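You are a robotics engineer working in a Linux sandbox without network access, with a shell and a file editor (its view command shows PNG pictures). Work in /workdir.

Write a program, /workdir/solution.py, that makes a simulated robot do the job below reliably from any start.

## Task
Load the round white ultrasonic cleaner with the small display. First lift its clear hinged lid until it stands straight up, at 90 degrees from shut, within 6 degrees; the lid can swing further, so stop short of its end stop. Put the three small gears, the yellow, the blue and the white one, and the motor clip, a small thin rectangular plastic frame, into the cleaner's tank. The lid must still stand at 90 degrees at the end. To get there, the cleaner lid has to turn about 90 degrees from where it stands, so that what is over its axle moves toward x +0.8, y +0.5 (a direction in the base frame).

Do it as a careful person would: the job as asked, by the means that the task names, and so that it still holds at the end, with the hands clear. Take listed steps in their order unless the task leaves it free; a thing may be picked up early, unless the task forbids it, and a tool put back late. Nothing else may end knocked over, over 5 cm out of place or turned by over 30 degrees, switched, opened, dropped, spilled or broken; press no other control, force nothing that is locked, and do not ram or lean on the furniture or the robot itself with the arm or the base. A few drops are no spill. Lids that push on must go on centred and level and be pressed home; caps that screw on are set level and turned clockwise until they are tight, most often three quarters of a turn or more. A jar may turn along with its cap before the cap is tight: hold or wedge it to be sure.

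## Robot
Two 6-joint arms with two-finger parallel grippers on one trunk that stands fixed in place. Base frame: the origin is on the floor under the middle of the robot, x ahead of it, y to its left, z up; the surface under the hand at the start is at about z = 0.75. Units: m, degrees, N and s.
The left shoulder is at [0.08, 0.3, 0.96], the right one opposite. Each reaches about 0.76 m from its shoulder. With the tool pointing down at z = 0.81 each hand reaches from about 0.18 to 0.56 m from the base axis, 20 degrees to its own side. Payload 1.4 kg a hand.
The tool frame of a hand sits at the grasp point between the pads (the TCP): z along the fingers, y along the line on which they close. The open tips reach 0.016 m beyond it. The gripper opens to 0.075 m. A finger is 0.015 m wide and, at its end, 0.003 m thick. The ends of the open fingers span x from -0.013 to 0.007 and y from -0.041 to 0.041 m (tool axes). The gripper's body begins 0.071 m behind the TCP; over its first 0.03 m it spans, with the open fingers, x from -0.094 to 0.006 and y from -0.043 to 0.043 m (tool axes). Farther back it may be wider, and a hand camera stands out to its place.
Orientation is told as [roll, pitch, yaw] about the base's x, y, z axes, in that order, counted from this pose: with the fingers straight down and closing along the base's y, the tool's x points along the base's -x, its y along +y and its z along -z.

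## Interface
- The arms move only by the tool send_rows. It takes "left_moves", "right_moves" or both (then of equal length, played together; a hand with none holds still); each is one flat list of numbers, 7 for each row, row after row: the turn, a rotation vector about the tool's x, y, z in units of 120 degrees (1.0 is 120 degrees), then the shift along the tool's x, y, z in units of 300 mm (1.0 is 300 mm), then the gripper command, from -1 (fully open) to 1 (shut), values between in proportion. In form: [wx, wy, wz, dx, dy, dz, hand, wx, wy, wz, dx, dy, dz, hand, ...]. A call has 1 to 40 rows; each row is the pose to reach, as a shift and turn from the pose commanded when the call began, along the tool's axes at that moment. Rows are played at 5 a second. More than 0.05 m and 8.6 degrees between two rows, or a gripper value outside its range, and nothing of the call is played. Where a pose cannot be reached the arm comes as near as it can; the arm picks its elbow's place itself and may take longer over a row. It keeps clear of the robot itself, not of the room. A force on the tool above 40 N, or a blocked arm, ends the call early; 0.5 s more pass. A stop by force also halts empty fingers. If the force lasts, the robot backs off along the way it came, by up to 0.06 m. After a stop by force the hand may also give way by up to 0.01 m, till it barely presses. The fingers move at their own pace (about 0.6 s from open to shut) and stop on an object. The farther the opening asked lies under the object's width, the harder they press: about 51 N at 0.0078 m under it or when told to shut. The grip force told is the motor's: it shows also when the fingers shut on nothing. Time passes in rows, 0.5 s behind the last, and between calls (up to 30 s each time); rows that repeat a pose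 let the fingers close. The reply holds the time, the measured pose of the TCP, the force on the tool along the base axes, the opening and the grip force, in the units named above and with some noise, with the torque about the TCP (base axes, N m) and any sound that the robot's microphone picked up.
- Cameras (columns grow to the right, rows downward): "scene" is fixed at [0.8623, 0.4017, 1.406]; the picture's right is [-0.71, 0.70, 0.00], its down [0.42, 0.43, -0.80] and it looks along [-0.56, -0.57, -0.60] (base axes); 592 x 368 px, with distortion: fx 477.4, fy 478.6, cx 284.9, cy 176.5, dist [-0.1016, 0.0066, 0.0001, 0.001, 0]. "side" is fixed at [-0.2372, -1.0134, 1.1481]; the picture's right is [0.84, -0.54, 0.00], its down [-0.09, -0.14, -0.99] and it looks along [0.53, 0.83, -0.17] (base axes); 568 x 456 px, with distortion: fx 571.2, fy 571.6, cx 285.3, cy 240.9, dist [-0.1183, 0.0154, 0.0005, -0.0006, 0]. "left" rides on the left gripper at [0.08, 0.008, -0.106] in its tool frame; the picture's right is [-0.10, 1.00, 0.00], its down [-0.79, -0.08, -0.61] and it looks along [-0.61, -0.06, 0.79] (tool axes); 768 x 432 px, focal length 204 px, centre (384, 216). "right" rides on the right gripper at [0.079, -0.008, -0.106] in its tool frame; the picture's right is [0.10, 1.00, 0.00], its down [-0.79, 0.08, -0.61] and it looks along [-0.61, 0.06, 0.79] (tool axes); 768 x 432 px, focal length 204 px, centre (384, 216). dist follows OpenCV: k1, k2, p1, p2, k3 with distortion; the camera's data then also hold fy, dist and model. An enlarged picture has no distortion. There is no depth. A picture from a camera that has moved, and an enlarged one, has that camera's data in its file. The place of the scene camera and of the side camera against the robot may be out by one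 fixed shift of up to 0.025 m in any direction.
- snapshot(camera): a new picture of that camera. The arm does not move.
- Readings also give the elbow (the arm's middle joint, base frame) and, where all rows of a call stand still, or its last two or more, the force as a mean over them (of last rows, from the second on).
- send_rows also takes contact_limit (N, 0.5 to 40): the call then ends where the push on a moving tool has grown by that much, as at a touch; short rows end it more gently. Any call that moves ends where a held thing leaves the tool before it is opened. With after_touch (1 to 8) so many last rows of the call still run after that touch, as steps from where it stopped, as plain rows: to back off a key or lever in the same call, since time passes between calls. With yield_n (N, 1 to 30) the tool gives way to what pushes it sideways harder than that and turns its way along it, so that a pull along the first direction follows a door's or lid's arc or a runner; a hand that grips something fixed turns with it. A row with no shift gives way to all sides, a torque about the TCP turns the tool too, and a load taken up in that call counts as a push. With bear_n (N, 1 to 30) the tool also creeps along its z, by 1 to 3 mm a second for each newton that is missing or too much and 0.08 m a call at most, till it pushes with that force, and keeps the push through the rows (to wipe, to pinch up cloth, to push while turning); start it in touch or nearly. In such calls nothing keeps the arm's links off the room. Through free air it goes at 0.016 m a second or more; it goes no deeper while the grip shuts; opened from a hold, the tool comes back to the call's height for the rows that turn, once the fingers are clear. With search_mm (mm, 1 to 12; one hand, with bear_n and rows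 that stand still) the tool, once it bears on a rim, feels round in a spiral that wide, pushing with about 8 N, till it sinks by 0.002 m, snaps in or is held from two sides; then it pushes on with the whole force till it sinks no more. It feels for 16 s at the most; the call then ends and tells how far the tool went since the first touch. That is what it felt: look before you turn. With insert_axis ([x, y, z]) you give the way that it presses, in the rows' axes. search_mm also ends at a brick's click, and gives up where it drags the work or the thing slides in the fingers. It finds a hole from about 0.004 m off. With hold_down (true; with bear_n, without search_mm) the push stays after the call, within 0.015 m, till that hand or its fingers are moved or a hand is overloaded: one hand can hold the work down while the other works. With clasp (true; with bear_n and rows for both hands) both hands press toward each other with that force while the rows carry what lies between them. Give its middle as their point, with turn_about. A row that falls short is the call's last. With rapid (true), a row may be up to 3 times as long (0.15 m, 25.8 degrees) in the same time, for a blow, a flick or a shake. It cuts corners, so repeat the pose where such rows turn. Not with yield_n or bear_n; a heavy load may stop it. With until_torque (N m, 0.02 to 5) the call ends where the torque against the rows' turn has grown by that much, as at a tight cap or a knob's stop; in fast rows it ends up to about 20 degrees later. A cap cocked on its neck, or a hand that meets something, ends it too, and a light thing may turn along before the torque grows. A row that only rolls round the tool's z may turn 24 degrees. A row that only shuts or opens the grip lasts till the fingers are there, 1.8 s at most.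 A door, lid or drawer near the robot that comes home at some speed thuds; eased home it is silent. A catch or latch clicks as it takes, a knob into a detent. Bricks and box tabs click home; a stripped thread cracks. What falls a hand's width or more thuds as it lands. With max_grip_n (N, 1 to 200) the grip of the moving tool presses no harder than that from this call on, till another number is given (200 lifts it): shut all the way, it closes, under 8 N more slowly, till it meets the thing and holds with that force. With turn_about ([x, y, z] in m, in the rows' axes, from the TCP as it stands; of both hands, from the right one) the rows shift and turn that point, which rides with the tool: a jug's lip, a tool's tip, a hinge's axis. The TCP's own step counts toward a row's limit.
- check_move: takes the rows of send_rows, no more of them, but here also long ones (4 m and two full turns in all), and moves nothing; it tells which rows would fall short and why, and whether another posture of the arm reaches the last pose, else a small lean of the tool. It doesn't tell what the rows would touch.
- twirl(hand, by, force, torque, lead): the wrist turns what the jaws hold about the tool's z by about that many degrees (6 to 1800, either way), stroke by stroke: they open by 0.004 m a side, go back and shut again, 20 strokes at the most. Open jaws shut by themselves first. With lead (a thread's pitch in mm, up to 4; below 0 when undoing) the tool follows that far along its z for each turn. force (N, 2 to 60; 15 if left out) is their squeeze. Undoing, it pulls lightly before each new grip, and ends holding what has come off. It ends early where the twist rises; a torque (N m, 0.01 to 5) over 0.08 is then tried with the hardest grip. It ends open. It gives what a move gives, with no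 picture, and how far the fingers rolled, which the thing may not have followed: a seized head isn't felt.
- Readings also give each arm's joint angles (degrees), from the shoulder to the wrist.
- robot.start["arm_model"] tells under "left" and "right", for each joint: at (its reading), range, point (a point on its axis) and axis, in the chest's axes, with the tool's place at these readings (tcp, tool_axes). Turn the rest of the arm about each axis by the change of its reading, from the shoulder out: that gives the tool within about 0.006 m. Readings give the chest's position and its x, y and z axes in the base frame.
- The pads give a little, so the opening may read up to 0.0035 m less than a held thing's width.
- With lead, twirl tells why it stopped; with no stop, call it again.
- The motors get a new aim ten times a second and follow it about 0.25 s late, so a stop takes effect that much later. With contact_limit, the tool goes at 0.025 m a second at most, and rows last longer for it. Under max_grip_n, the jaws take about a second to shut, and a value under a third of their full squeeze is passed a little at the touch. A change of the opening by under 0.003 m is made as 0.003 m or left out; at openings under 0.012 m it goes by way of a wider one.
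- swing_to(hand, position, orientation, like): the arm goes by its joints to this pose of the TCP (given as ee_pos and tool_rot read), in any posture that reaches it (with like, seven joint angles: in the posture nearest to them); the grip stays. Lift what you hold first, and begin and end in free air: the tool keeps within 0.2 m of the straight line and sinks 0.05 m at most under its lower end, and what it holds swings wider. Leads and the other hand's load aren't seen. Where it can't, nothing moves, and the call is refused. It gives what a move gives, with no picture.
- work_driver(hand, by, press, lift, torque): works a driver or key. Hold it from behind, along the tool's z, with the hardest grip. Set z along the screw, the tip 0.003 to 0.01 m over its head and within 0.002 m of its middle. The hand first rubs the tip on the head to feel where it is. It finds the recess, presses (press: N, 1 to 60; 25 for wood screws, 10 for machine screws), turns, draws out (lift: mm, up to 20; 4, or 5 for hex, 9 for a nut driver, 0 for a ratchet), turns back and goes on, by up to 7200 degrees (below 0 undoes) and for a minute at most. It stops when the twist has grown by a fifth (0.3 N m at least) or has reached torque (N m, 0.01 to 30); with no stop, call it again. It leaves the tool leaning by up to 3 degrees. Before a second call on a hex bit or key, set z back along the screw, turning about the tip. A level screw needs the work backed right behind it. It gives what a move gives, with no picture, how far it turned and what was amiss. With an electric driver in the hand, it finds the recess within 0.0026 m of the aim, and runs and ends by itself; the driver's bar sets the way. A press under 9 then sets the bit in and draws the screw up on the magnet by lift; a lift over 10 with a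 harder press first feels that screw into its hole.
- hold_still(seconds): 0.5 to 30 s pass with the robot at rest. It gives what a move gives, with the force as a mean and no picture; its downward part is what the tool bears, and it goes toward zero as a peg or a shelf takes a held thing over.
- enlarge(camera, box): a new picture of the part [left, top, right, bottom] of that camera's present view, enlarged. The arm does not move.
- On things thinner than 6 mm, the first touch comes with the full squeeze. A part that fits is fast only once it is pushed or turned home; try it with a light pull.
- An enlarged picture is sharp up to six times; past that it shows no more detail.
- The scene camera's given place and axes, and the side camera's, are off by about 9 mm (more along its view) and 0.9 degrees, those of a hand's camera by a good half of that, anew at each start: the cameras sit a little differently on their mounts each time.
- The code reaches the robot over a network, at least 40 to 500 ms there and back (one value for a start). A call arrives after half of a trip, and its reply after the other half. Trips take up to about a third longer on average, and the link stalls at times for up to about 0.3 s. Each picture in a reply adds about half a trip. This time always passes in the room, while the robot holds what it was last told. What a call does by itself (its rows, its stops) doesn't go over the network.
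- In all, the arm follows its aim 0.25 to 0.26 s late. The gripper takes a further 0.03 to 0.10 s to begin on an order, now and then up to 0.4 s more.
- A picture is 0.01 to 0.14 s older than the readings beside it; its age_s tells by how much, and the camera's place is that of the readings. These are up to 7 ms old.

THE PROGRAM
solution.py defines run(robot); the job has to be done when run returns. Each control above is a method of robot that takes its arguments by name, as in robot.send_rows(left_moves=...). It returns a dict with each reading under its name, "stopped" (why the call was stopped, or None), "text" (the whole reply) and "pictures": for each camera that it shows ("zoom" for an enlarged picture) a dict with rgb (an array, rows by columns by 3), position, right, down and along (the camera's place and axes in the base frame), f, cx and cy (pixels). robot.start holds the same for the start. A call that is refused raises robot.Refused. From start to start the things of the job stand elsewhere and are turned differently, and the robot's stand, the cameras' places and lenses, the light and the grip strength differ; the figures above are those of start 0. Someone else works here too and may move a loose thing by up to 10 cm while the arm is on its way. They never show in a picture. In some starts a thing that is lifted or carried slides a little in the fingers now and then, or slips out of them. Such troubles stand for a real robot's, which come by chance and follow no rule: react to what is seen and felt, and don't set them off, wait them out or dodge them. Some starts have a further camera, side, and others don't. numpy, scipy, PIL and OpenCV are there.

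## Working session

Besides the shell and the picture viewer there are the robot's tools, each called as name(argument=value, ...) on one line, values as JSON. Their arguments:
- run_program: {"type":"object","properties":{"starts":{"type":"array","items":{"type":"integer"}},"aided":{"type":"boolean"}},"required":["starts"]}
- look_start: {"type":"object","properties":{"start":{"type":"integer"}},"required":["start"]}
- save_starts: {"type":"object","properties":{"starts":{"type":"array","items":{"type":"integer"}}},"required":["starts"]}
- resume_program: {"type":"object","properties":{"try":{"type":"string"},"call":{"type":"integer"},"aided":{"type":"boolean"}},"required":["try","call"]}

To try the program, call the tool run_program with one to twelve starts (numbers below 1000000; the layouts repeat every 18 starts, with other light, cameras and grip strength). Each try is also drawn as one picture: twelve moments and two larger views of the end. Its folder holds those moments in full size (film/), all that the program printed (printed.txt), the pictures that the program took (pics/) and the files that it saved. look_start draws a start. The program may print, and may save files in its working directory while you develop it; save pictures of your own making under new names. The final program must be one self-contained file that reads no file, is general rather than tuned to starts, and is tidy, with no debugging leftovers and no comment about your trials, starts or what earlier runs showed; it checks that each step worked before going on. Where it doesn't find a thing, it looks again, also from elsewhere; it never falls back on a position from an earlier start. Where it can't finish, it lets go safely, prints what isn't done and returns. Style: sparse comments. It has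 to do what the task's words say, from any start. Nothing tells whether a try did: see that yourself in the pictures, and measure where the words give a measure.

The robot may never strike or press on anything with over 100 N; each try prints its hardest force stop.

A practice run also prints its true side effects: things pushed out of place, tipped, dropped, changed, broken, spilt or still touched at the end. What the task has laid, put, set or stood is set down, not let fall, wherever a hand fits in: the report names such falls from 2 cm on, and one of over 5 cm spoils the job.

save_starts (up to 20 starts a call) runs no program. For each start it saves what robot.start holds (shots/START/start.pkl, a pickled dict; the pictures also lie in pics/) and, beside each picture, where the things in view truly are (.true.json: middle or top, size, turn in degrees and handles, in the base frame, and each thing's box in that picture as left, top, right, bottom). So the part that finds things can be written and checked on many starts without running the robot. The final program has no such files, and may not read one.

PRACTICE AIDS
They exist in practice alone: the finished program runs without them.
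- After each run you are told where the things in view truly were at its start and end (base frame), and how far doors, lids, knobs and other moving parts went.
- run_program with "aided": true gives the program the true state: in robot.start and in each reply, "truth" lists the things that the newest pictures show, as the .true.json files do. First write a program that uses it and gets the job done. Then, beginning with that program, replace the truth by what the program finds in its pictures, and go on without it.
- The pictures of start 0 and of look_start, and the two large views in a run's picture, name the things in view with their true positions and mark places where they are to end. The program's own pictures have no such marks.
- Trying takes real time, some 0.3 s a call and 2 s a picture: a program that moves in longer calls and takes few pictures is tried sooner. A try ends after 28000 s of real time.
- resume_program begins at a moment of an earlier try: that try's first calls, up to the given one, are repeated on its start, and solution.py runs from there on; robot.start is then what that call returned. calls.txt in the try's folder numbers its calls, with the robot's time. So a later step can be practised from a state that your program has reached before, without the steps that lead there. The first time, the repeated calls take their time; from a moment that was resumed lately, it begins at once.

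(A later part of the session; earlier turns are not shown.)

```bash
cd /workdir; ls; wc -l src/*.py lib.py solution.py; cat src/i_job.py
```

```text
__pycache__
an1.py
an10.py
an11.py
an12.py
an13.py
an14.py
an15.py
an16.py
an17.py
an18.py
an19.py
an2.py
an3.py
an4.py
an5.py
an6.py
an7.py
an8.py
an9.py
base.py
build.sh
cal005.pkl
dev.py
ed.py
ev.py
ex1.py
ex2.py
ex3.py
ex4.py
ex5.py
ex6.py
ex7.py
ex8.py
ld.py
lib.py
log.pkl
memlog.sh
mk.sh
mock.py
mock2.py
mont.py
pics
pv.py
quad.pkl
runs
shots
solution.py
src
src_013
src_014
src_017
src_019
start0
summ.py
t1.py
t10.py
t11.py
t12.py
t13.py
t14.py
t15.py
t16.py
t17.py
t18.py
t19.py
t2.py
t20.py
t21.py
t3.py
t30.py
t31.py
t32.py
t33.py
t34.py
t35.py
t36.py
t37.py
t38.py
t4.py
t5.py
t6.py
t7.py
t8.py
t9.py
trace.txt
tracer.py
v
x_basin.py
   132 src/a_geom.py
   308 src/b_calib.py
    47 src/c_hand.py
   174 src/d_arm.py
   181 src/e_cleaner.py
   145 src/f_parts.py
   149 src/g_room.py
   194 src/h_plans.py
   481 src/i_job.py
  1811 lib.py
  1904 solution.py
  5526 total


UPRIGHT, LID_SLACK, STEP_TIME = 90.0, 3.0, 450
# Poses of the right hand for a first look round: x, y, z, the tilt away from the arm's base, and the roll.
ROUND = [(0.33, -0.30, 0.93, 0, 0), (0.30, -0.17, 0.95, 0, -8), (0.35, -0.03, 0.94, 5, -33), (0.40, -0.08, 0.92, 0, 47),
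         (0.48, -0.16, 0.93, 12, -8), (0.58, -0.17, 0.905, 27, 55), (0.61, -0.24, 0.895, 30, 0), (0.40, -0.24, 0.90, 0, -60)]


def steep(toward):
    return 3 * (np.minimum(toward[:, 2], 0.93) - 0.93)


def oblique(toward):
    return -3 * np.abs(toward[:, 2] - 0.82)


def overhead(toward):
    return 6 * (toward[:, 2] - 1)


class Scout:
    """Moves the cameras and keeps what they have seen."""

    def __init__(self, robot):
        self.arms = [Arm(robot, side) for side in ("right", "left")]
        self.room = Room(self.arms)
        self.calibration = Calibration([arm.model for arm in self.arms])
        self.pictures, self.hints, self.doubts, self.last_seen = [], [], [], {}
        self.cleaner_lost, self.fallen, self.around_load = True, set(), {}

    def travel(self, arm, goal, opening=None):
        for other in self.arms:
            if other is not arm:
                self.park(other)
        arm.follow(self.room.route(arm, goal), 0.03 if len(arm.load) else 0.04, opening)

    def park(self, arm):
        if np.abs(arm.q - arm.chain.home).max() > 0.1:
            arm.follow(self.room.route(arm, arm.chain.home), 0.04)

    def note(self, picture):
        """Use a wide picture to calibrate the arm and to learn where parts may lie."""
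        picture.view.update()
        self.calibration.add(picture)
        for hint in glimpses(picture, picture.view.place + 0.2 * picture.view.axes[:, 2], 0.25):
            hint.score += 0.3 * self.has_landed(hint)
            self.hints.append(hint)
        self.pictures.append(picture)

    def has_landed(self, hint):
        """Whether this may be a part that has fallen, lying where earlier pictures show bare table."""
        spot = plane_grid(hint.place, 0.004, 0.002, TABLE)
        return hint.name in self.fallen and sum(p.sample(p.wood, spot).min() > 0.9 for p in self.pictures) >= 2

    def look(self, arm):
        picture = arm.look(WIDE)
        self.note(picture)
        arm.view = picture.view
        return picture

    def survey(self, arm):
        """Look round from fixed poses, which also calibrates the arm."""
        if arm.view:
            return
        mirror, pictures = np.sign(-arm.chain.points[0, 1]), [arm.look(WIDE)]
        for x, y, z, tilt, roll in ROUND:
            p = np.array([x, mirror * y, z])
            rot = attitude(heading(p - arm.chain.points[0]), tilt) @ turn(np.radians(-mirror * roll) * UP)
            q, reached = arm.reach(p, rot)
            if reached and self.room.gap(arm, q) > 0.02:
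                self.travel(arm, q, OPEN)
                pictures.append(arm.look(WIDE))
        arm.model.wood, arm.model.tips_seen = wood_colour(pictures, self.pictures), find_fingertips(pictures)
        self.calibration.adjust()
        for picture in pictures:
            self.note(picture)
        self.calibration.fix_frame()
        arm.view = pictures[-1].view

    def view(self, target, radius, distance, merit=steep, avoid=()):
        """Bring a camera to where it sees a ball well, and take a wide picture. Gives the arm."""
        offers = [(*self.room.viewpoint(arm, target, radius, distance, merit, avoid), arm) for arm in self.arms[:1]]
        if offers[0][0] < -2.8:
            score, q = self.room.viewpoint(self.arms[1], target, radius, distance, merit, avoid)
            offers.append((score - 1, q, self.arms[1]))
        score, q, arm = max(offers, key=lambda offer: offer[0])
        if not np.isfinite(score):
            raise Hopeless("no place to look from")
        self.survey(arm)
        self.travel(arm, q)
        self.look(arm)
        return arm

    def find_cleaner(self):
        """Find the cleaner from all pictures so far or, once it has been moved, from new ones."""
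        known, first = self.room.cleaner, 0
        if known:
            first = len(self.pictures)
            for _ in range(4):
                self.view(known.middle, 0.15, 0.3, oblique, [picture.view.place for picture in self.pictures[first:]])
        for arm in self.arms:
            self.survey(arm)
            for spot in band_spots(self.pictures[first:]):
                cleaner, close = Cleaner(spot, known.angle if known else 0.0), []
                if cleaner.fit(self.pictures[first:]) < 4:
                    continue
                self.room.cleaner = cleaner
                for _ in range(2):
                    eyes = [picture.view.place for picture in close]
                    close.append(self.view(spot, 0.1, 0.24, oblique, eyes).look_at(spot, 0.1))
                cleaner.fit(self.pictures[first:] + close)
                if any(cleaner.shift_seen(picture) is not None for picture in close):
                    self.cleaner_lost = False
                    return
        self.room.cleaner = known
        raise Hopeless("the cleaner is not to be seen")

    def cleaner_shift(self, arm):
        """What to add to a place at the cleaner to get the hand there, from a new look if that shows its body."""
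        cleaner, picture = self.room.cleaner, self.look(arm)
        shift = cleaner.shift_seen(picture) if cleaner.in_view(picture) else np.zeros(3)
        if shift is None:
            self.cleaner_lost = True
            raise Trouble("the cleaner is not where it was")
        return shift - arm.drift(cleaner.middle)

    def measure_lid(self):
        """Correct the lid's angle by where its tab is seen against the cleaner's body."""
        cleaner, eyes = self.room.cleaner, []
        origin, axes = cleaner.lid_frame(cleaner.angle)
        scores = 0.5 * (np.abs(LID_ANGLES - cleaner.angle) < 10)

        def merit(toward):
            return steep(toward) - 2 * np.abs(np.abs(toward @ cleaner.axes[:, 0]) - 0.45)
        for _ in range(5):
            eyes.append(self.view(origin + axes @ TAB_GRIP, 0.05, 0.17, merit, eyes).view.place)
            shift = cleaner.shift_seen(self.pictures[-1])
            if shift is not None:
                scores = scores + cleaner.lid_scores(self.pictures[-1], shift)
                best = LID_ANGLES[scores.argmax()]
                if scores.max() > max(1.5, scores[np.abs(LID_ANGLES - best) > 5].max() + 0.4):
                    cleaner.angle = best
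                    return
        if scores.max() <= 0.5:
            self.cleaner_lost = True
            raise Trouble("the cleaner is not where it was")

    def likeliest(self, name):
        """The place with the most and best glimpses of a part, and their weight."""
        hints = [hint for hint in self.hints if hint.name == name]
        if not hints:
            return None, 0
        places, weights = np.array([hint.place for hint in hints]), np.array([hint.score for hint in hints]) ** 6
        support = (np.linalg.norm(places[:, None] - places, axis=-1) < 0.008) * weights
        total = support.sum(1) * [0.1 ** len(self.looks_in_vain(name, place)) for place in places]
        return np.average(places, 0, support[total.argmax()]), total.max()

    def looks_in_vain(self, name, spot):
        return [eye for part, place, eye in self.doubts if part == name and np.linalg.norm(place - spot) < 0.015]

    def expect(self, name, place):
        self.last_seen[name] = place
        self.hints.append(Sighting(name, place * [1, 1, 0] + TABLE * UP, 1))

    def forget(self, spot):
        self.hints = [hint for hint in self.hints if np.linalg.norm(hint.place - spot) > 0.012]

    def unsettle(self, part):
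        """Drop what is known of a part that is about to be touched."""
        self.forget(part.place)
        self.doubts = [doubt for doubt in self.doubts if doubt[0] != part.name]

    def confirm(self, arm, name, spot):
        """The part, if an enlarged picture shows it near a spot on the table, and whether the spot is bare."""
        picture = arm.look_at(spot, 0.045 if name == CLIP else 0.04)
        shapes = [shape for shape in glimpses(picture, spot, 0.045) if shape.name == name]
        shapes = sorted((s for s in shapes if np.linalg.norm(s.place - spot) < 0.025), key=lambda s: -s.score)
        for centre, half in [(spot, 0.015)] + [(shape.place, 0.006) for shape in shapes[:1]]:
            part = locate(picture, name, centre, half)
            shape = max([s.score for s in shapes if np.linalg.norm(s.place - part.place) < 0.005], default=0)
            if part.score + shape > (1.35 if name == CLIP else 1.0):
                break
        else:
            part = next(filter(self.has_landed, shapes), None)
        if part:
            part.picture, self.last_seen[name] = picture, part.place
            part.tumbled = name in self.fallen and (part in shapes or part.score < 0.5)
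            return part, False
        bare = picture.sample(picture.wood, plane_grid(spot, 0.014 if name == CLIP else 0.008, 0.001, TABLE)).mean() > 0.93
        if bare:
            self.forget(spot)
        return None, bare

    def find_on_rim(self, name):
        """The part, if it has come to lie on the cleaner's rim; a gear's yaw there is its heading from the middle."""
        cleaner = self.room.cleaner
        picture = self.view(cleaner.middle, 0.075, 0.22, overhead).look_at(cleaner.middle, 0.085 if name == CLIP else 0.075)
        spots = cleaner.middle + (MOUTH + BODY) / 2 * along(np.arange(0, 360, 20))
        part = max((locate(picture, name, spot, 0.012) for spot in spots), key=lambda part: part.score)
        part.picture = picture
        if name != CLIP:
            part.yaw = heading(part.place - cleaner.middle)
        return part if part.score > (1.0 if name == CLIP else 0.45) else None

    def find(self, name):
        """Look at likely places, and from new standpoints, till the part is confirmed on the table."""
        centre = self.last_seen.get(name, self.room.cleaner.middle) * [1, 1, 0] + TABLE * UP
        if name in self.fallen and self.room.cleaner.off_centre(centre) < 0.12 and (part := self.find_on_rim(name)):
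            return part
        grid, bare = bare_table(self.pictures)
        places = grid[10::28, 10::28][ndimage.maximum_filter(bare, 21)[10::28, 10::28]]
        places = [centre] + sorted(places, key=lambda place: np.linalg.norm(place - centre))
        for _ in range(28):
            spot, weight = self.likeliest(name)
            if weight < 0.08 and places:
                with suppress(Hopeless):
                    self.view(places.pop(0), 0.12, 0.24)
            elif weight > 0.004:
                eye = spot + UP
                with suppress(Hopeless):
                    arm = self.view(spot, 0.04, 0.18, steep, self.looks_in_vain(name, spot))
                    part, eye = self.confirm(arm, name, spot)[0], arm.view.place
                    if part:
                        return part
                self.doubts.append((name, spot, eye))
        raise Hopeless("the " + name + " is not to be seen")

    def find_in_tank(self, name, let_go):
        """The part, known by its looks, as something new on the tank's floor, or by lying where it was let go."""
        cleaner, eyes = self.room.cleaner, []
        inside = cleaner.off_centre(let_go) < MOUTH and let_go[2] < cleaner.middle[2]
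        taken = np.any([mask for other, mask in self.around_load.items() if other != name], 0)
        for _ in range(2):
            picture = self.view(cleaner.floor, 0.05, 0.22, overhead, eyes).look_at(cleaner.floor, 0.055)
            eyes.append(picture.view.place)
            grid, covered = covering(picture, cleaner.floor)
            below = inside & (np.linalg.norm((grid - let_go)[..., :2], axis=-1) < 0.015)
            part = locate(picture, name, cleaner.floor, 0.043)
            found = [part] if part.score > (0.6 if name == CLIP else 0.45) else []
            for new in (patches(covered & ~taken), patches(covered & below)):
                if new.sum() * TANK_STEP ** 2 > 50e-6:
                    found.append(Sighting(name, grid[new].mean(0) - DISC_TOP * UP, 0, part.yaw))
            if found:
                self.around_load[name] = ndimage.binary_dilation(patches(covered), iterations=4)
                return found[0]
        return None


class Job:
    """The steps of the job, each checked and tried again where it fails."""

    def __init__(self, robot):
        self.robot, self.scout = robot, Scout(robot)
        self.arms, self.room = self.scout.arms, self.scout.room
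        self.loader, self.picked, self.missed, self.blocked = self.arms[0], None, [], []
        self.let_go, self.in_tank, self.dropped = {}, {}, set()

    def approach(self, plan, opening=None):
        self.scout.survey(plan.arm)
        self.scout.travel(plan.arm, plan.arm.reach(plan.p + plan.way[0], plan.rot)[0], opening)

    def withdraw(self, arm):
        """Go back up the line that the hand came down."""
        plan = arm.way_out
        if not len(arm.load) and arm.asked < plan.opening:
            arm.set_jaws(plan.opening, 4)
        arm.go(plan.p + plan.away, plan.rot, 0.02)
        arm.way_out = None

    def swing_lid(self, arm, steps):
        """Pinch the lid's tab by its sides and take it along its arc."""
        cleaner = self.room.cleaner
        plan = tab_plan(arm, *lid_poses(cleaner, *steps[0]))
        self.approach(plan, TAB_OPENING)
        shift, arm.way_out = self.scout.cleaner_shift(arm), plan
        arm.close_in(plan.p + shift, plan.rot, 0.5 * plan.away, [0.002, 0.003, 0.002])
        arm.set_jaws(0, 7, max_grip_n=5)
        if abs(arm.opening - 2 * TAB[1, 1]) > 0.005:
            raise Trouble("the fingers missed the lid's tab")

        def pinch_angle():
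            p, rot = arm.pose()
            return cleaner.angle_of(p + rot @ PAD - shift)
        offset = pinch_angle() - cleaner.angle
        shares = np.linspace(0, len(steps) - 1, 4 * len(steps))[1:]
        fine = np.stack([np.interp(shares, np.arange(len(steps)), column) for column in steps.T], 1)
        p, rot = map(np.array, zip(*(lid_poses(cleaner, *step) for step in fine + [offset, 0, 0, 0])))
        try:
            arm.follow(arm.reach(p + shift, rot)[0], 0.008)
            short = UPRIGHT - (pinch_angle() - offset)
            if abs(short) > 1:
                arm.go(lid_poses(cleaner, *fine[-1] + [offset + 0.7 * short, 0, 0, 0])[0] + shift, rot[-1], 0.008)
        finally:
            cleaner.angle, arm.way_out = pinch_angle() - offset, tab_plan(arm, *arm.pose())
        self.withdraw(arm)

    def raise_lid(self):
        """Measure the lid and swing it till it stands upright."""
        cleaner = self.room.cleaner
        for swings_left in (2, 1, 0):
            if cleaner.angle > 0:
                self.scout.measure_lid()
            if abs(cleaner.angle - UPRIGHT) < LID_SLACK or not swings_left:
                break
            cost, steps, arm = *plan_lid(self.room, self.arms[0], UPRIGHT), self.arms[0]
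            if cost > 6:
                other_cost, other_steps = plan_lid(self.room, self.arms[1], UPRIGHT)
                if other_cost < cost - 5:
                    steps, arm = other_steps, self.arms[1]
            if steps is None:
                raise Trouble("the lid is out of reach")
            self.swing_lid(arm, steps)
        if abs(cleaner.angle - UPRIGHT) >= LID_SLACK:
            raise Trouble(f"the lid stands at {cleaner.angle:.0f} degrees")

    def choose_grasp(self, part):
        """The best grasp, if need be after more looks at what stands round the part."""
        fresh = [self.scout.pictures[-1], part.picture]
        for looks_left in (2, 1, 0):
            clutter = Clutter(part, self.scout.pictures, fresh, self.room.cleaner)
            plan = plan_grasp(self.room, self.loader, part, clutter, failed=self.missed)
            if plan is None or plan.gap < -0.004 or (plan.gap < 0 and not looks_left):
                other = plan_grasp(self.room, self.other(self.loader), part, clutter, failed=self.missed)
                plan = max(filter(None, [plan, other]), key=lambda plan: plan.gap, default=None)
            if plan is None or plan.gap > 0.004 or not looks_left:
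                break
            arm = self.scout.view(part.place, 0.04, 0.18, steep, [picture.view.place for picture in fresh[::2]])
            seen = self.scout.confirm(arm, part.name, part.place)[0]
            fresh += [self.scout.pictures[-1], seen.picture] if seen else []
        if plan is None or plan.gap < -0.004:
            raise Trouble("the " + part.name + " is out of reach")
        return plan

    def other(self, arm):
        return self.arms[arm is self.arms[0]]

    def pick(self, part):
        """Pinch a part and lift it. Gives the plan that was followed."""
        plan = self.choose_grasp(part)
        arm = plan.arm
        self.approach(plan, plan.opening)
        arm.way_out = plan
        if plan.tilt < 40:
            arm.go(plan.p + np.interp(plan.tilt, [15, 45], [0.4, 1]) * plan.away, plan.rot, 0.025)
        self.scout.look(arm)
        seen, bare = self.scout.confirm(arm, part.name, part.place)
        shift = (seen or part).place - part.place
        if bare or np.linalg.norm(shift) > 0.006:
            raise Trouble("the " + part.name + " has been moved")
        plan.p += shift - arm.drift(plan.p)
        self.scout.unsettle(part)
        self.missed.append(plan)
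        arm.close_in(plan.p, plan.rot, 0.2 * plan.away, [0.0025, 0.003, 0.0015], press=0.005)
        arm.set_jaws(0, 7, max_grip_n=12)
        if not part.fills(arm.opening, plan.rot[:, 1]):
            self.withdraw(arm)
            self.scout.look(arm)
            raise Trouble("the fingers missed the " + part.name)
        arm.load, self.picked, self.missed = (part.corners() + shift - plan.p) @ plan.rot, (part.name, plan), []
        self.withdraw(arm)
        return plan

    def set_down(self, name, plan):
        """Lower the load along the plan's way and let it go."""
        arm, path = plan.arm, [plan.arm.q]
        for offset in plan.way[1:]:
            path += list(arm.straight(plan.p + offset, plan.rot, path[-1]))
        arm.way_out = plan
        arm.follow(path[1:], 0.015)
        if np.linalg.norm(plan.p + plan.way[-1] - arm.pose()[0]) > 0.012:
            raise Trouble("something is in the hand's way")
        arm.close_in(plan.p, plan.rot, 0.2 * plan.away, [0.005, 0.005, 0.005])
        self.let_go[name], arm.load = plan.p + plan.rot @ arm.load.mean(0), NOTHING
        self.dropped.discard(name)
        self.withdraw(arm)

    def lay_aside(self, name, plan):
        """Set the load down as it was picked up, there or elsewhere."""
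        plan.opening, plan.p = plan.arm.opening + RELEASE, plan.p + 0.001 * UP
        self.approach(plan)
        self.set_down(name, plan)
        self.scout.expect(name, self.let_go.pop(name))

    def load(self, name):
        """Bring a part into the tank, by way of the other hand if the one that reaches it fits in badly."""
        for may_hand_over in (True, False):
            grasp = self.pick(self.scout.find(name))
            arm = grasp.arm
            plan = plan_placing(self.room, arm, grasp.rot, self.beside(name), self.blocked)
            if may_hand_over and (plan is None or plan.gap < 0.003):
                if handover := plan_handover(self.room, arm, name, grasp.tilt, self.scout.pictures):
                    self.loader = self.other(arm)
                    self.lay_aside(name, handover)
                    continue
            if plan is None:
                raise Trouble("the tank is out of reach")
            plan.way = way_over_rim(self.room, plan)
            self.approach(plan)
            plan.p += self.scout.cleaner_shift(arm)
            self.blocked.append(plan)
            return self.set_down(name, plan)

    def beside(self, name):
        return [part for other, part in self.in_tank.items() if other != name]

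    def is_in_tank(self, name):
        """Whether a part that has left the fingers near the tank is seen in it."""
        near = name in self.let_go and self.room.cleaner.off_centre(self.let_go[name]) < 0.12
        if part := near and self.scout.find_in_tank(name, self.let_go[name]):
            self.in_tank[name] = part
        return bool(part)

    def fetch(self, name):
        if self.blocked:
            self.raise_lid()
        if not self.is_in_tank(name):
            self.load(name)
        self.blocked = []
        if not self.is_in_tank(name):
            raise Trouble("the " + name + " is not seen in the tank")

    def recover(self):
        """After a failed step, get the hands back into free air, and empty."""
        for arm in self.arms:
            if len(arm.load):
                load, arm.load = arm.load, NOTHING
                arm.set_jaws(0, 5)
                arm.load = load if arm.opening > EMPTY else NOTHING
                if not len(arm.load):
                    name = self.picked[0]
                    self.let_go[name] = self.scout.last_seen[name] = arm.pose()[0]
                    self.scout.fallen.add(name)
                    if arm.pose()[0][2] > self.room.cleaner.floor[2] + 0.025:
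                        self.dropped.add(name)
            if arm.way_out:
                self.withdraw(arm)
            if not arm.in_step:
                arm.regain_step()
            if len(arm.load):
                self.lay_aside(*self.picked)

    def clock(self):
        return max(arm.reply["clock"] for arm in self.arms)

    def attempt(self, step, *arguments):
        """Do a step, anew if it fails. Gives what kept it from being done, or None."""
        patience, deadline = 8, self.clock() + STEP_TIME
        while patience > 0 and self.clock() < deadline:
            try:
                if self.scout.cleaner_lost:
                    self.scout.find_cleaner()
                return step(*arguments)
            except (Trouble, ValueError, self.robot.Refused) as error:
                trouble, patience = str(error), patience - (4 if isinstance(error, Hopeless) else 1)
            for _ in range(3):
                with suppress(Trouble, self.robot.Refused):
                    self.recover()
                    break
        return trouble

    def run(self):
        """Gives what is not done."""
        undone = {"opening the lid": self.attempt(self.raise_lid)}
        if undone["opening the lid"]:
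            undone["loading the tank"] = "the lid is not open"
        else:
            for name in 2 * PARTS:
                if undone.get("loading the " + name, True):
                    undone["loading the " + name] = self.attempt(self.fetch, name)
            for name in self.dropped & set(self.in_tank):
                undone["setting the " + name + " down"] = "it slipped from the fingers into the tank"
            undone["keeping the lid upright"] = self.attempt(self.raise_lid)
        for arm in self.arms:
            with suppress(Trouble, self.robot.Refused):
                self.scout.park(arm)
        return {step: trouble for step, trouble in undone.items() if trouble}


def run(robot):
    for step, trouble in Job(robot).run().items():
        print(f"Not done: {step} ({trouble})")
```

View /workdir/v/a.png

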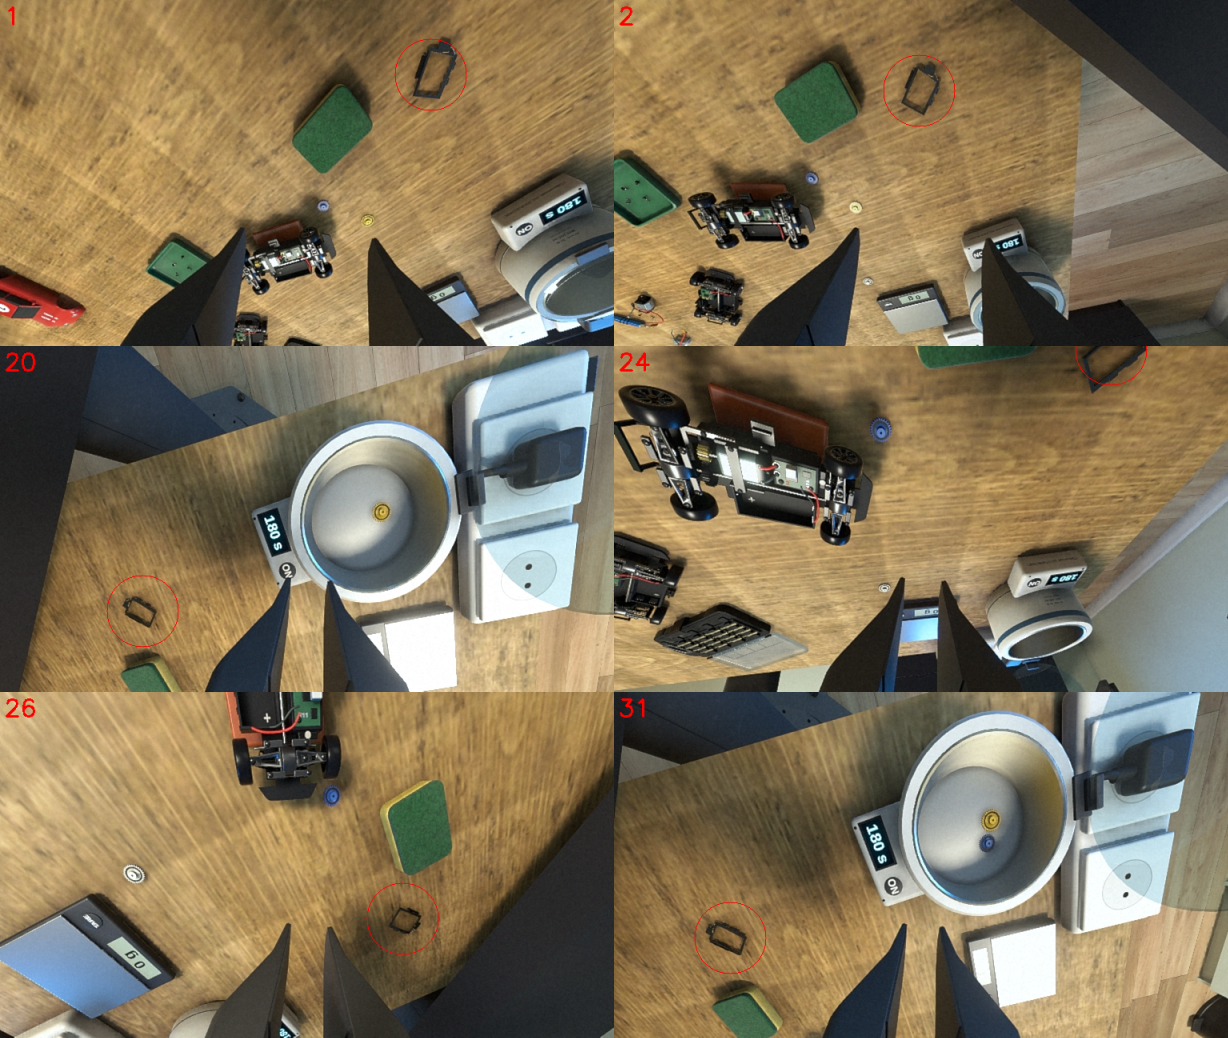

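```bash
cd /workdir; cat src/f_parts.py; cat t38.py
```

```text
# For each gear: its teeth, the radius at which they show best, and the range of its green-over-blue tint.
GEARS = {"yellow gear": (31, 0.0084, (-0.17, 1.5)), "blue gear": (26, 0.0073, (-1.8, -0.5)),
         "white gear": (29, 0.0079, (-0.55, -0.24))}
CLIP = "motor clip"
PARTS = [*GEARS, CLIP]
BARS, CLIP_HALF = np.array([0.0165, 0.012]), np.array([0.0205, 0.016])
DISC_TOP, BAR_TOP, TANK_STEP = 0.003, 0.0045, 0.0005


class Sighting:
    """A part seen in a picture; the clip's yaw is the heading of its long sides."""

    def __init__(self, name, place, score, yaw=0.0):
        self.name, self.place, self.score, self.yaw = name, place, score, yaw
        self.picture, self.tumbled = None, False

    def half_width(self, direction):
        if self.name != CLIP:
            return GEARS[self.name][1] + 0.0006 + 0 * direction[..., 0]
        return np.abs(direction @ along(np.array([self.yaw, self.yaw + 90])).T) @ CLIP_HALF

    def fills(self, opening, direction):
        """Whether jaws that have shut along a direction stand as they do with a full hold on the part."""
        least = CLIP_HALF[1] - 0.001 if self.name == CLIP else GEARS[self.name][1]
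        return (0.004 if self.tumbled else 2 * least - 0.0012) < opening < 2 * self.half_width(direction) + 0.003

    def corners(self, margin=0.0):
        """Points that enclose the part."""
        if self.name == CLIP:
            half = np.r_[CLIP_HALF + 2 * margin, 0]
            ring = box(-half, half)[::2] @ turn(np.radians(self.yaw) * UP).T
        else:
            ring = along(np.arange(0, 360, 45)) * (GEARS[self.name][1] + 0.001 + margin)
        return np.vstack([self.place + ring + z * UP for z in (0, 0.007)])


def offsets(half, step):
    return plane_grid((0, 0), half, step, 0)[..., :2]


def mean_over(image, where):
    return cv2.filter2D(image, -1, np.float32(where / where.sum()))


def frame_kernel(yaw, step, gap, width):
    """Weights that take the mean beside the clip's bars from the mean on them, inside and outside."""
    xy = offsets(0.024 + gap, step) @ along(np.array([yaw, yaw + 90]))[:, :2].T
    beyond = (np.abs(xy) - BARS).max(-1)
    on, inner, outer = (np.exp(-((beyond - d) / width) ** 2) for d in (0, -gap, gap))
    return np.float32(on / on.sum() - inner / inner.sum()), np.float32(on / on.sum() - outer / outer.sum())


def tint_fits(name, tint):
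    low, high = GEARS[name][2]
    red, green = np.moveaxis(tint, -1, 0)
    return np.clip(1 + np.minimum(green - low, high - green) / 0.1, 0, 1) * (red < 0.15 * np.maximum(green, 0))


def peaks(name, scores, grid, least, yaws=None):
    top = (scores == cv2.dilate(scores, np.ones((25, 25)))) & (scores > least)
    floor = np.array([1, 1, 0])
    return [Sighting(name, grid[i, j] * floor + TABLE * UP, scores[i, j], 0 if yaws is None else yaws[i, j])
            for i, j in np.argwhere(top)[:20]]


def glimpses(picture, centre, half):
    """Things on the table that have the size, shape and colour of one of the parts."""
    step = 0.001
    grid = plane_grid(centre, half, step, TABLE + DISC_TOP)
    foreign = np.nan_to_num(picture.sample(picture.foreign, grid), nan=0.5)
    tint = picture.sample(picture.tint, grid, 0)
    shade = picture.sample(np.nan_to_num(picture.shade), grid, 0)
    r = np.linalg.norm(offsets(0.015, step), axis=-1)
    disc, core, ring = r < 0.0068, r < 0.005, (r > 0.0115) & (r < 0.0145)
    blob = mean_over(foreign, disc) - mean_over(foreign, ring)
    lighter = mean_over(shade, core) - mean_over(shade, ring)
    found = []
    for name in GEARS:
        bright = np.clip((lighter + (1.0 if name == "blue gear" else 0.35)) / 0.3, 0, 1)
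        found += peaks(name, np.float32(blob * bright * tint_fits(name, mean_over(tint, core))), grid, 0.35)
    yaws = np.arange(0, 180, 10)
    kernels = (frame_kernel(yaw, step, 0.0055, 0.0012) for yaw in yaws)
    frames = np.array([np.minimum(*(cv2.filter2D(foreign, -1, k) for k in pair)) for pair in kernels])
    return found + peaks(CLIP, frames.max(0), grid, 0.35, yaws[frames.argmax(0)])


def toothed(picture, name, centre, half):
    """The place near centre that best shows this gear's teeth and colour."""
    teeth, radius, _ = GEARS[name]
    step = 0.00025
    grid = plane_grid(centre, half + 0.01, step, centre[2] + DISC_TOP)
    shade = picture.sample(picture.shade, grid)
    seen = np.float32(np.isfinite(shade))
    shade = np.nan_to_num(shade)
    shade = seen * np.tanh((shade - cv2.blur(shade, (9, 9)) / (cv2.blur(seen, (9, 9)) + 1e-6)) / 0.2)
    xy = offsets(0.01, step)
    r, angle = np.linalg.norm(xy, axis=-1), np.arctan2(xy[..., 1], xy[..., 0])
    rim = np.exp(-((r - radius) / 0.0005) ** 2)
    waves = (cv2.filter2D(shade, -1, np.float32(rim * wave(teeth * angle) / rim.sum())) for wave in (np.cos, np.sin))
    scores = np.hypot(*waves) * tint_fits(name, mean_over(picture.sample(picture.tint, grid, 0), r < 0.005))
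    scores[np.linalg.norm((grid - centre)[..., :2], axis=-1) > half] = 0
    best = np.unravel_index(scores.argmax(), scores.shape)
    return Sighting(name, grid[best] - DISC_TOP * UP, 2.5 * scores[best])


def framed(picture, centre, half):
    """The place near centre that best shows the clip's four bars."""
    step = 0.0005
    grid = plane_grid(centre, half + 0.028, step, centre[2] + BAR_TOP)
    layers = [picture.sample(picture.shade, grid) / 0.5, picture.sample(picture.tint[..., 1], grid) / 0.3]
    layers = [np.nan_to_num(layer, nan=np.nanmedian(layer)) for layer in layers if np.isfinite(layer).any()]
    best = Sighting(CLIP, centre, 0)
    for yaw in np.arange(0, 180, 4):
        kernels = frame_kernel(yaw, step, 0.0028, 0.0006)
        sides = [[cv2.filter2D(layer, -1, k) for k in kernels] for layer in layers]
        scores = sum((np.maximum(np.minimum(a, b), np.minimum(-a, -b)) for a, b in sides), 0 * grid[..., 0])
        scores[np.linalg.norm((grid - centre)[..., :2], axis=-1) > half] = 0
        if scores.max() > best.score:
            best = Sighting(CLIP, grid[np.unravel_index(scores.argmax(), scores.shape)] - BAR_TOP * UP, scores.max(), yaw)
    return best


def locate(picture, name, centre, half):
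    """The best sighting of a part that lies at the height of centre and near it, in an enlarged picture."""
    return framed(picture, centre, half) if name == CLIP else toothed(picture, name, centre, half)


def covering(picture, floor):
    """A grid on the tank's floor, and where edges that run more than one way show that something lies on it."""
    grid = plane_grid(floor, 0.05, TANK_STEP, floor[2] + DISC_TOP)
    rgb = cv2.GaussianBlur(picture.rgb.astype(np.float32), (0, 0), 1.2)
    rgb[picture.hidden] = np.nan
    dx, dy = np.gradient(np.sqrt(picture.sample(rgb, grid) + 10), axis=(0, 1))
    power = (dx ** 2 + dy ** 2).sum(2)
    full = power + 20 * np.median(np.nan_to_num(power, nan=0.01)) + 0.02
    xx, xy, yy = (cv2.GaussianBlur(np.nan_to_num(v.sum(2) / full), (0, 0), 4) for v in (dx * dx, dx * dy, dy * dy))
    covered = (xx + yy) / 2 - np.hypot((xx - yy) / 2, xy) > 0.07
    return grid, covered & (np.linalg.norm((grid - floor)[..., :2], axis=-1) < 0.048)


def patches(mask):
    """What is left of a mask on the tank's floor without its thin pieces."""
    return ndimage.binary_opening(mask, np.linalg.norm(offsets(0.003, TANK_STEP), axis=-1) < 0.0031)
from pv import *
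L=log('019_start87');P=L['pics']
spot=np.array([.2518,-.19,TABLE]);ims=[]
for i,e in enumerate(P[:84]):
    p=e[1]
    if e[0].startswith('look_at'): continue
    uv=p.project(spot);l=(spot-p.view.place)@p.view.axes
    if l[2]>0 and 0<uv[0]<768 and 0<uv[1]<432:
        g=[h for h in glimpses(p,p.view.place+.2*p.view.axes[:,2],.25) if h.name==CLIP]
        print(i,e[0][:30],uv.round(),'hidden',p.hidden[int(uv[1]),int(uv[0])],'d%.0f'%(np.linalg.norm(l)*1e3),[(round(float(h.score),2),round(np.linalg.norm(h.place-spot)*1e3)) for h in g])
        im=p.rgb.copy();cv2.circle(im,tuple(uv.astype(int)),45,(255,0,0),1);cv2.putText(im,str(i),(5,30),0,1,(255,0,0),2);ims.append(im)
sheet('a',ims[:6],2,.8)
```

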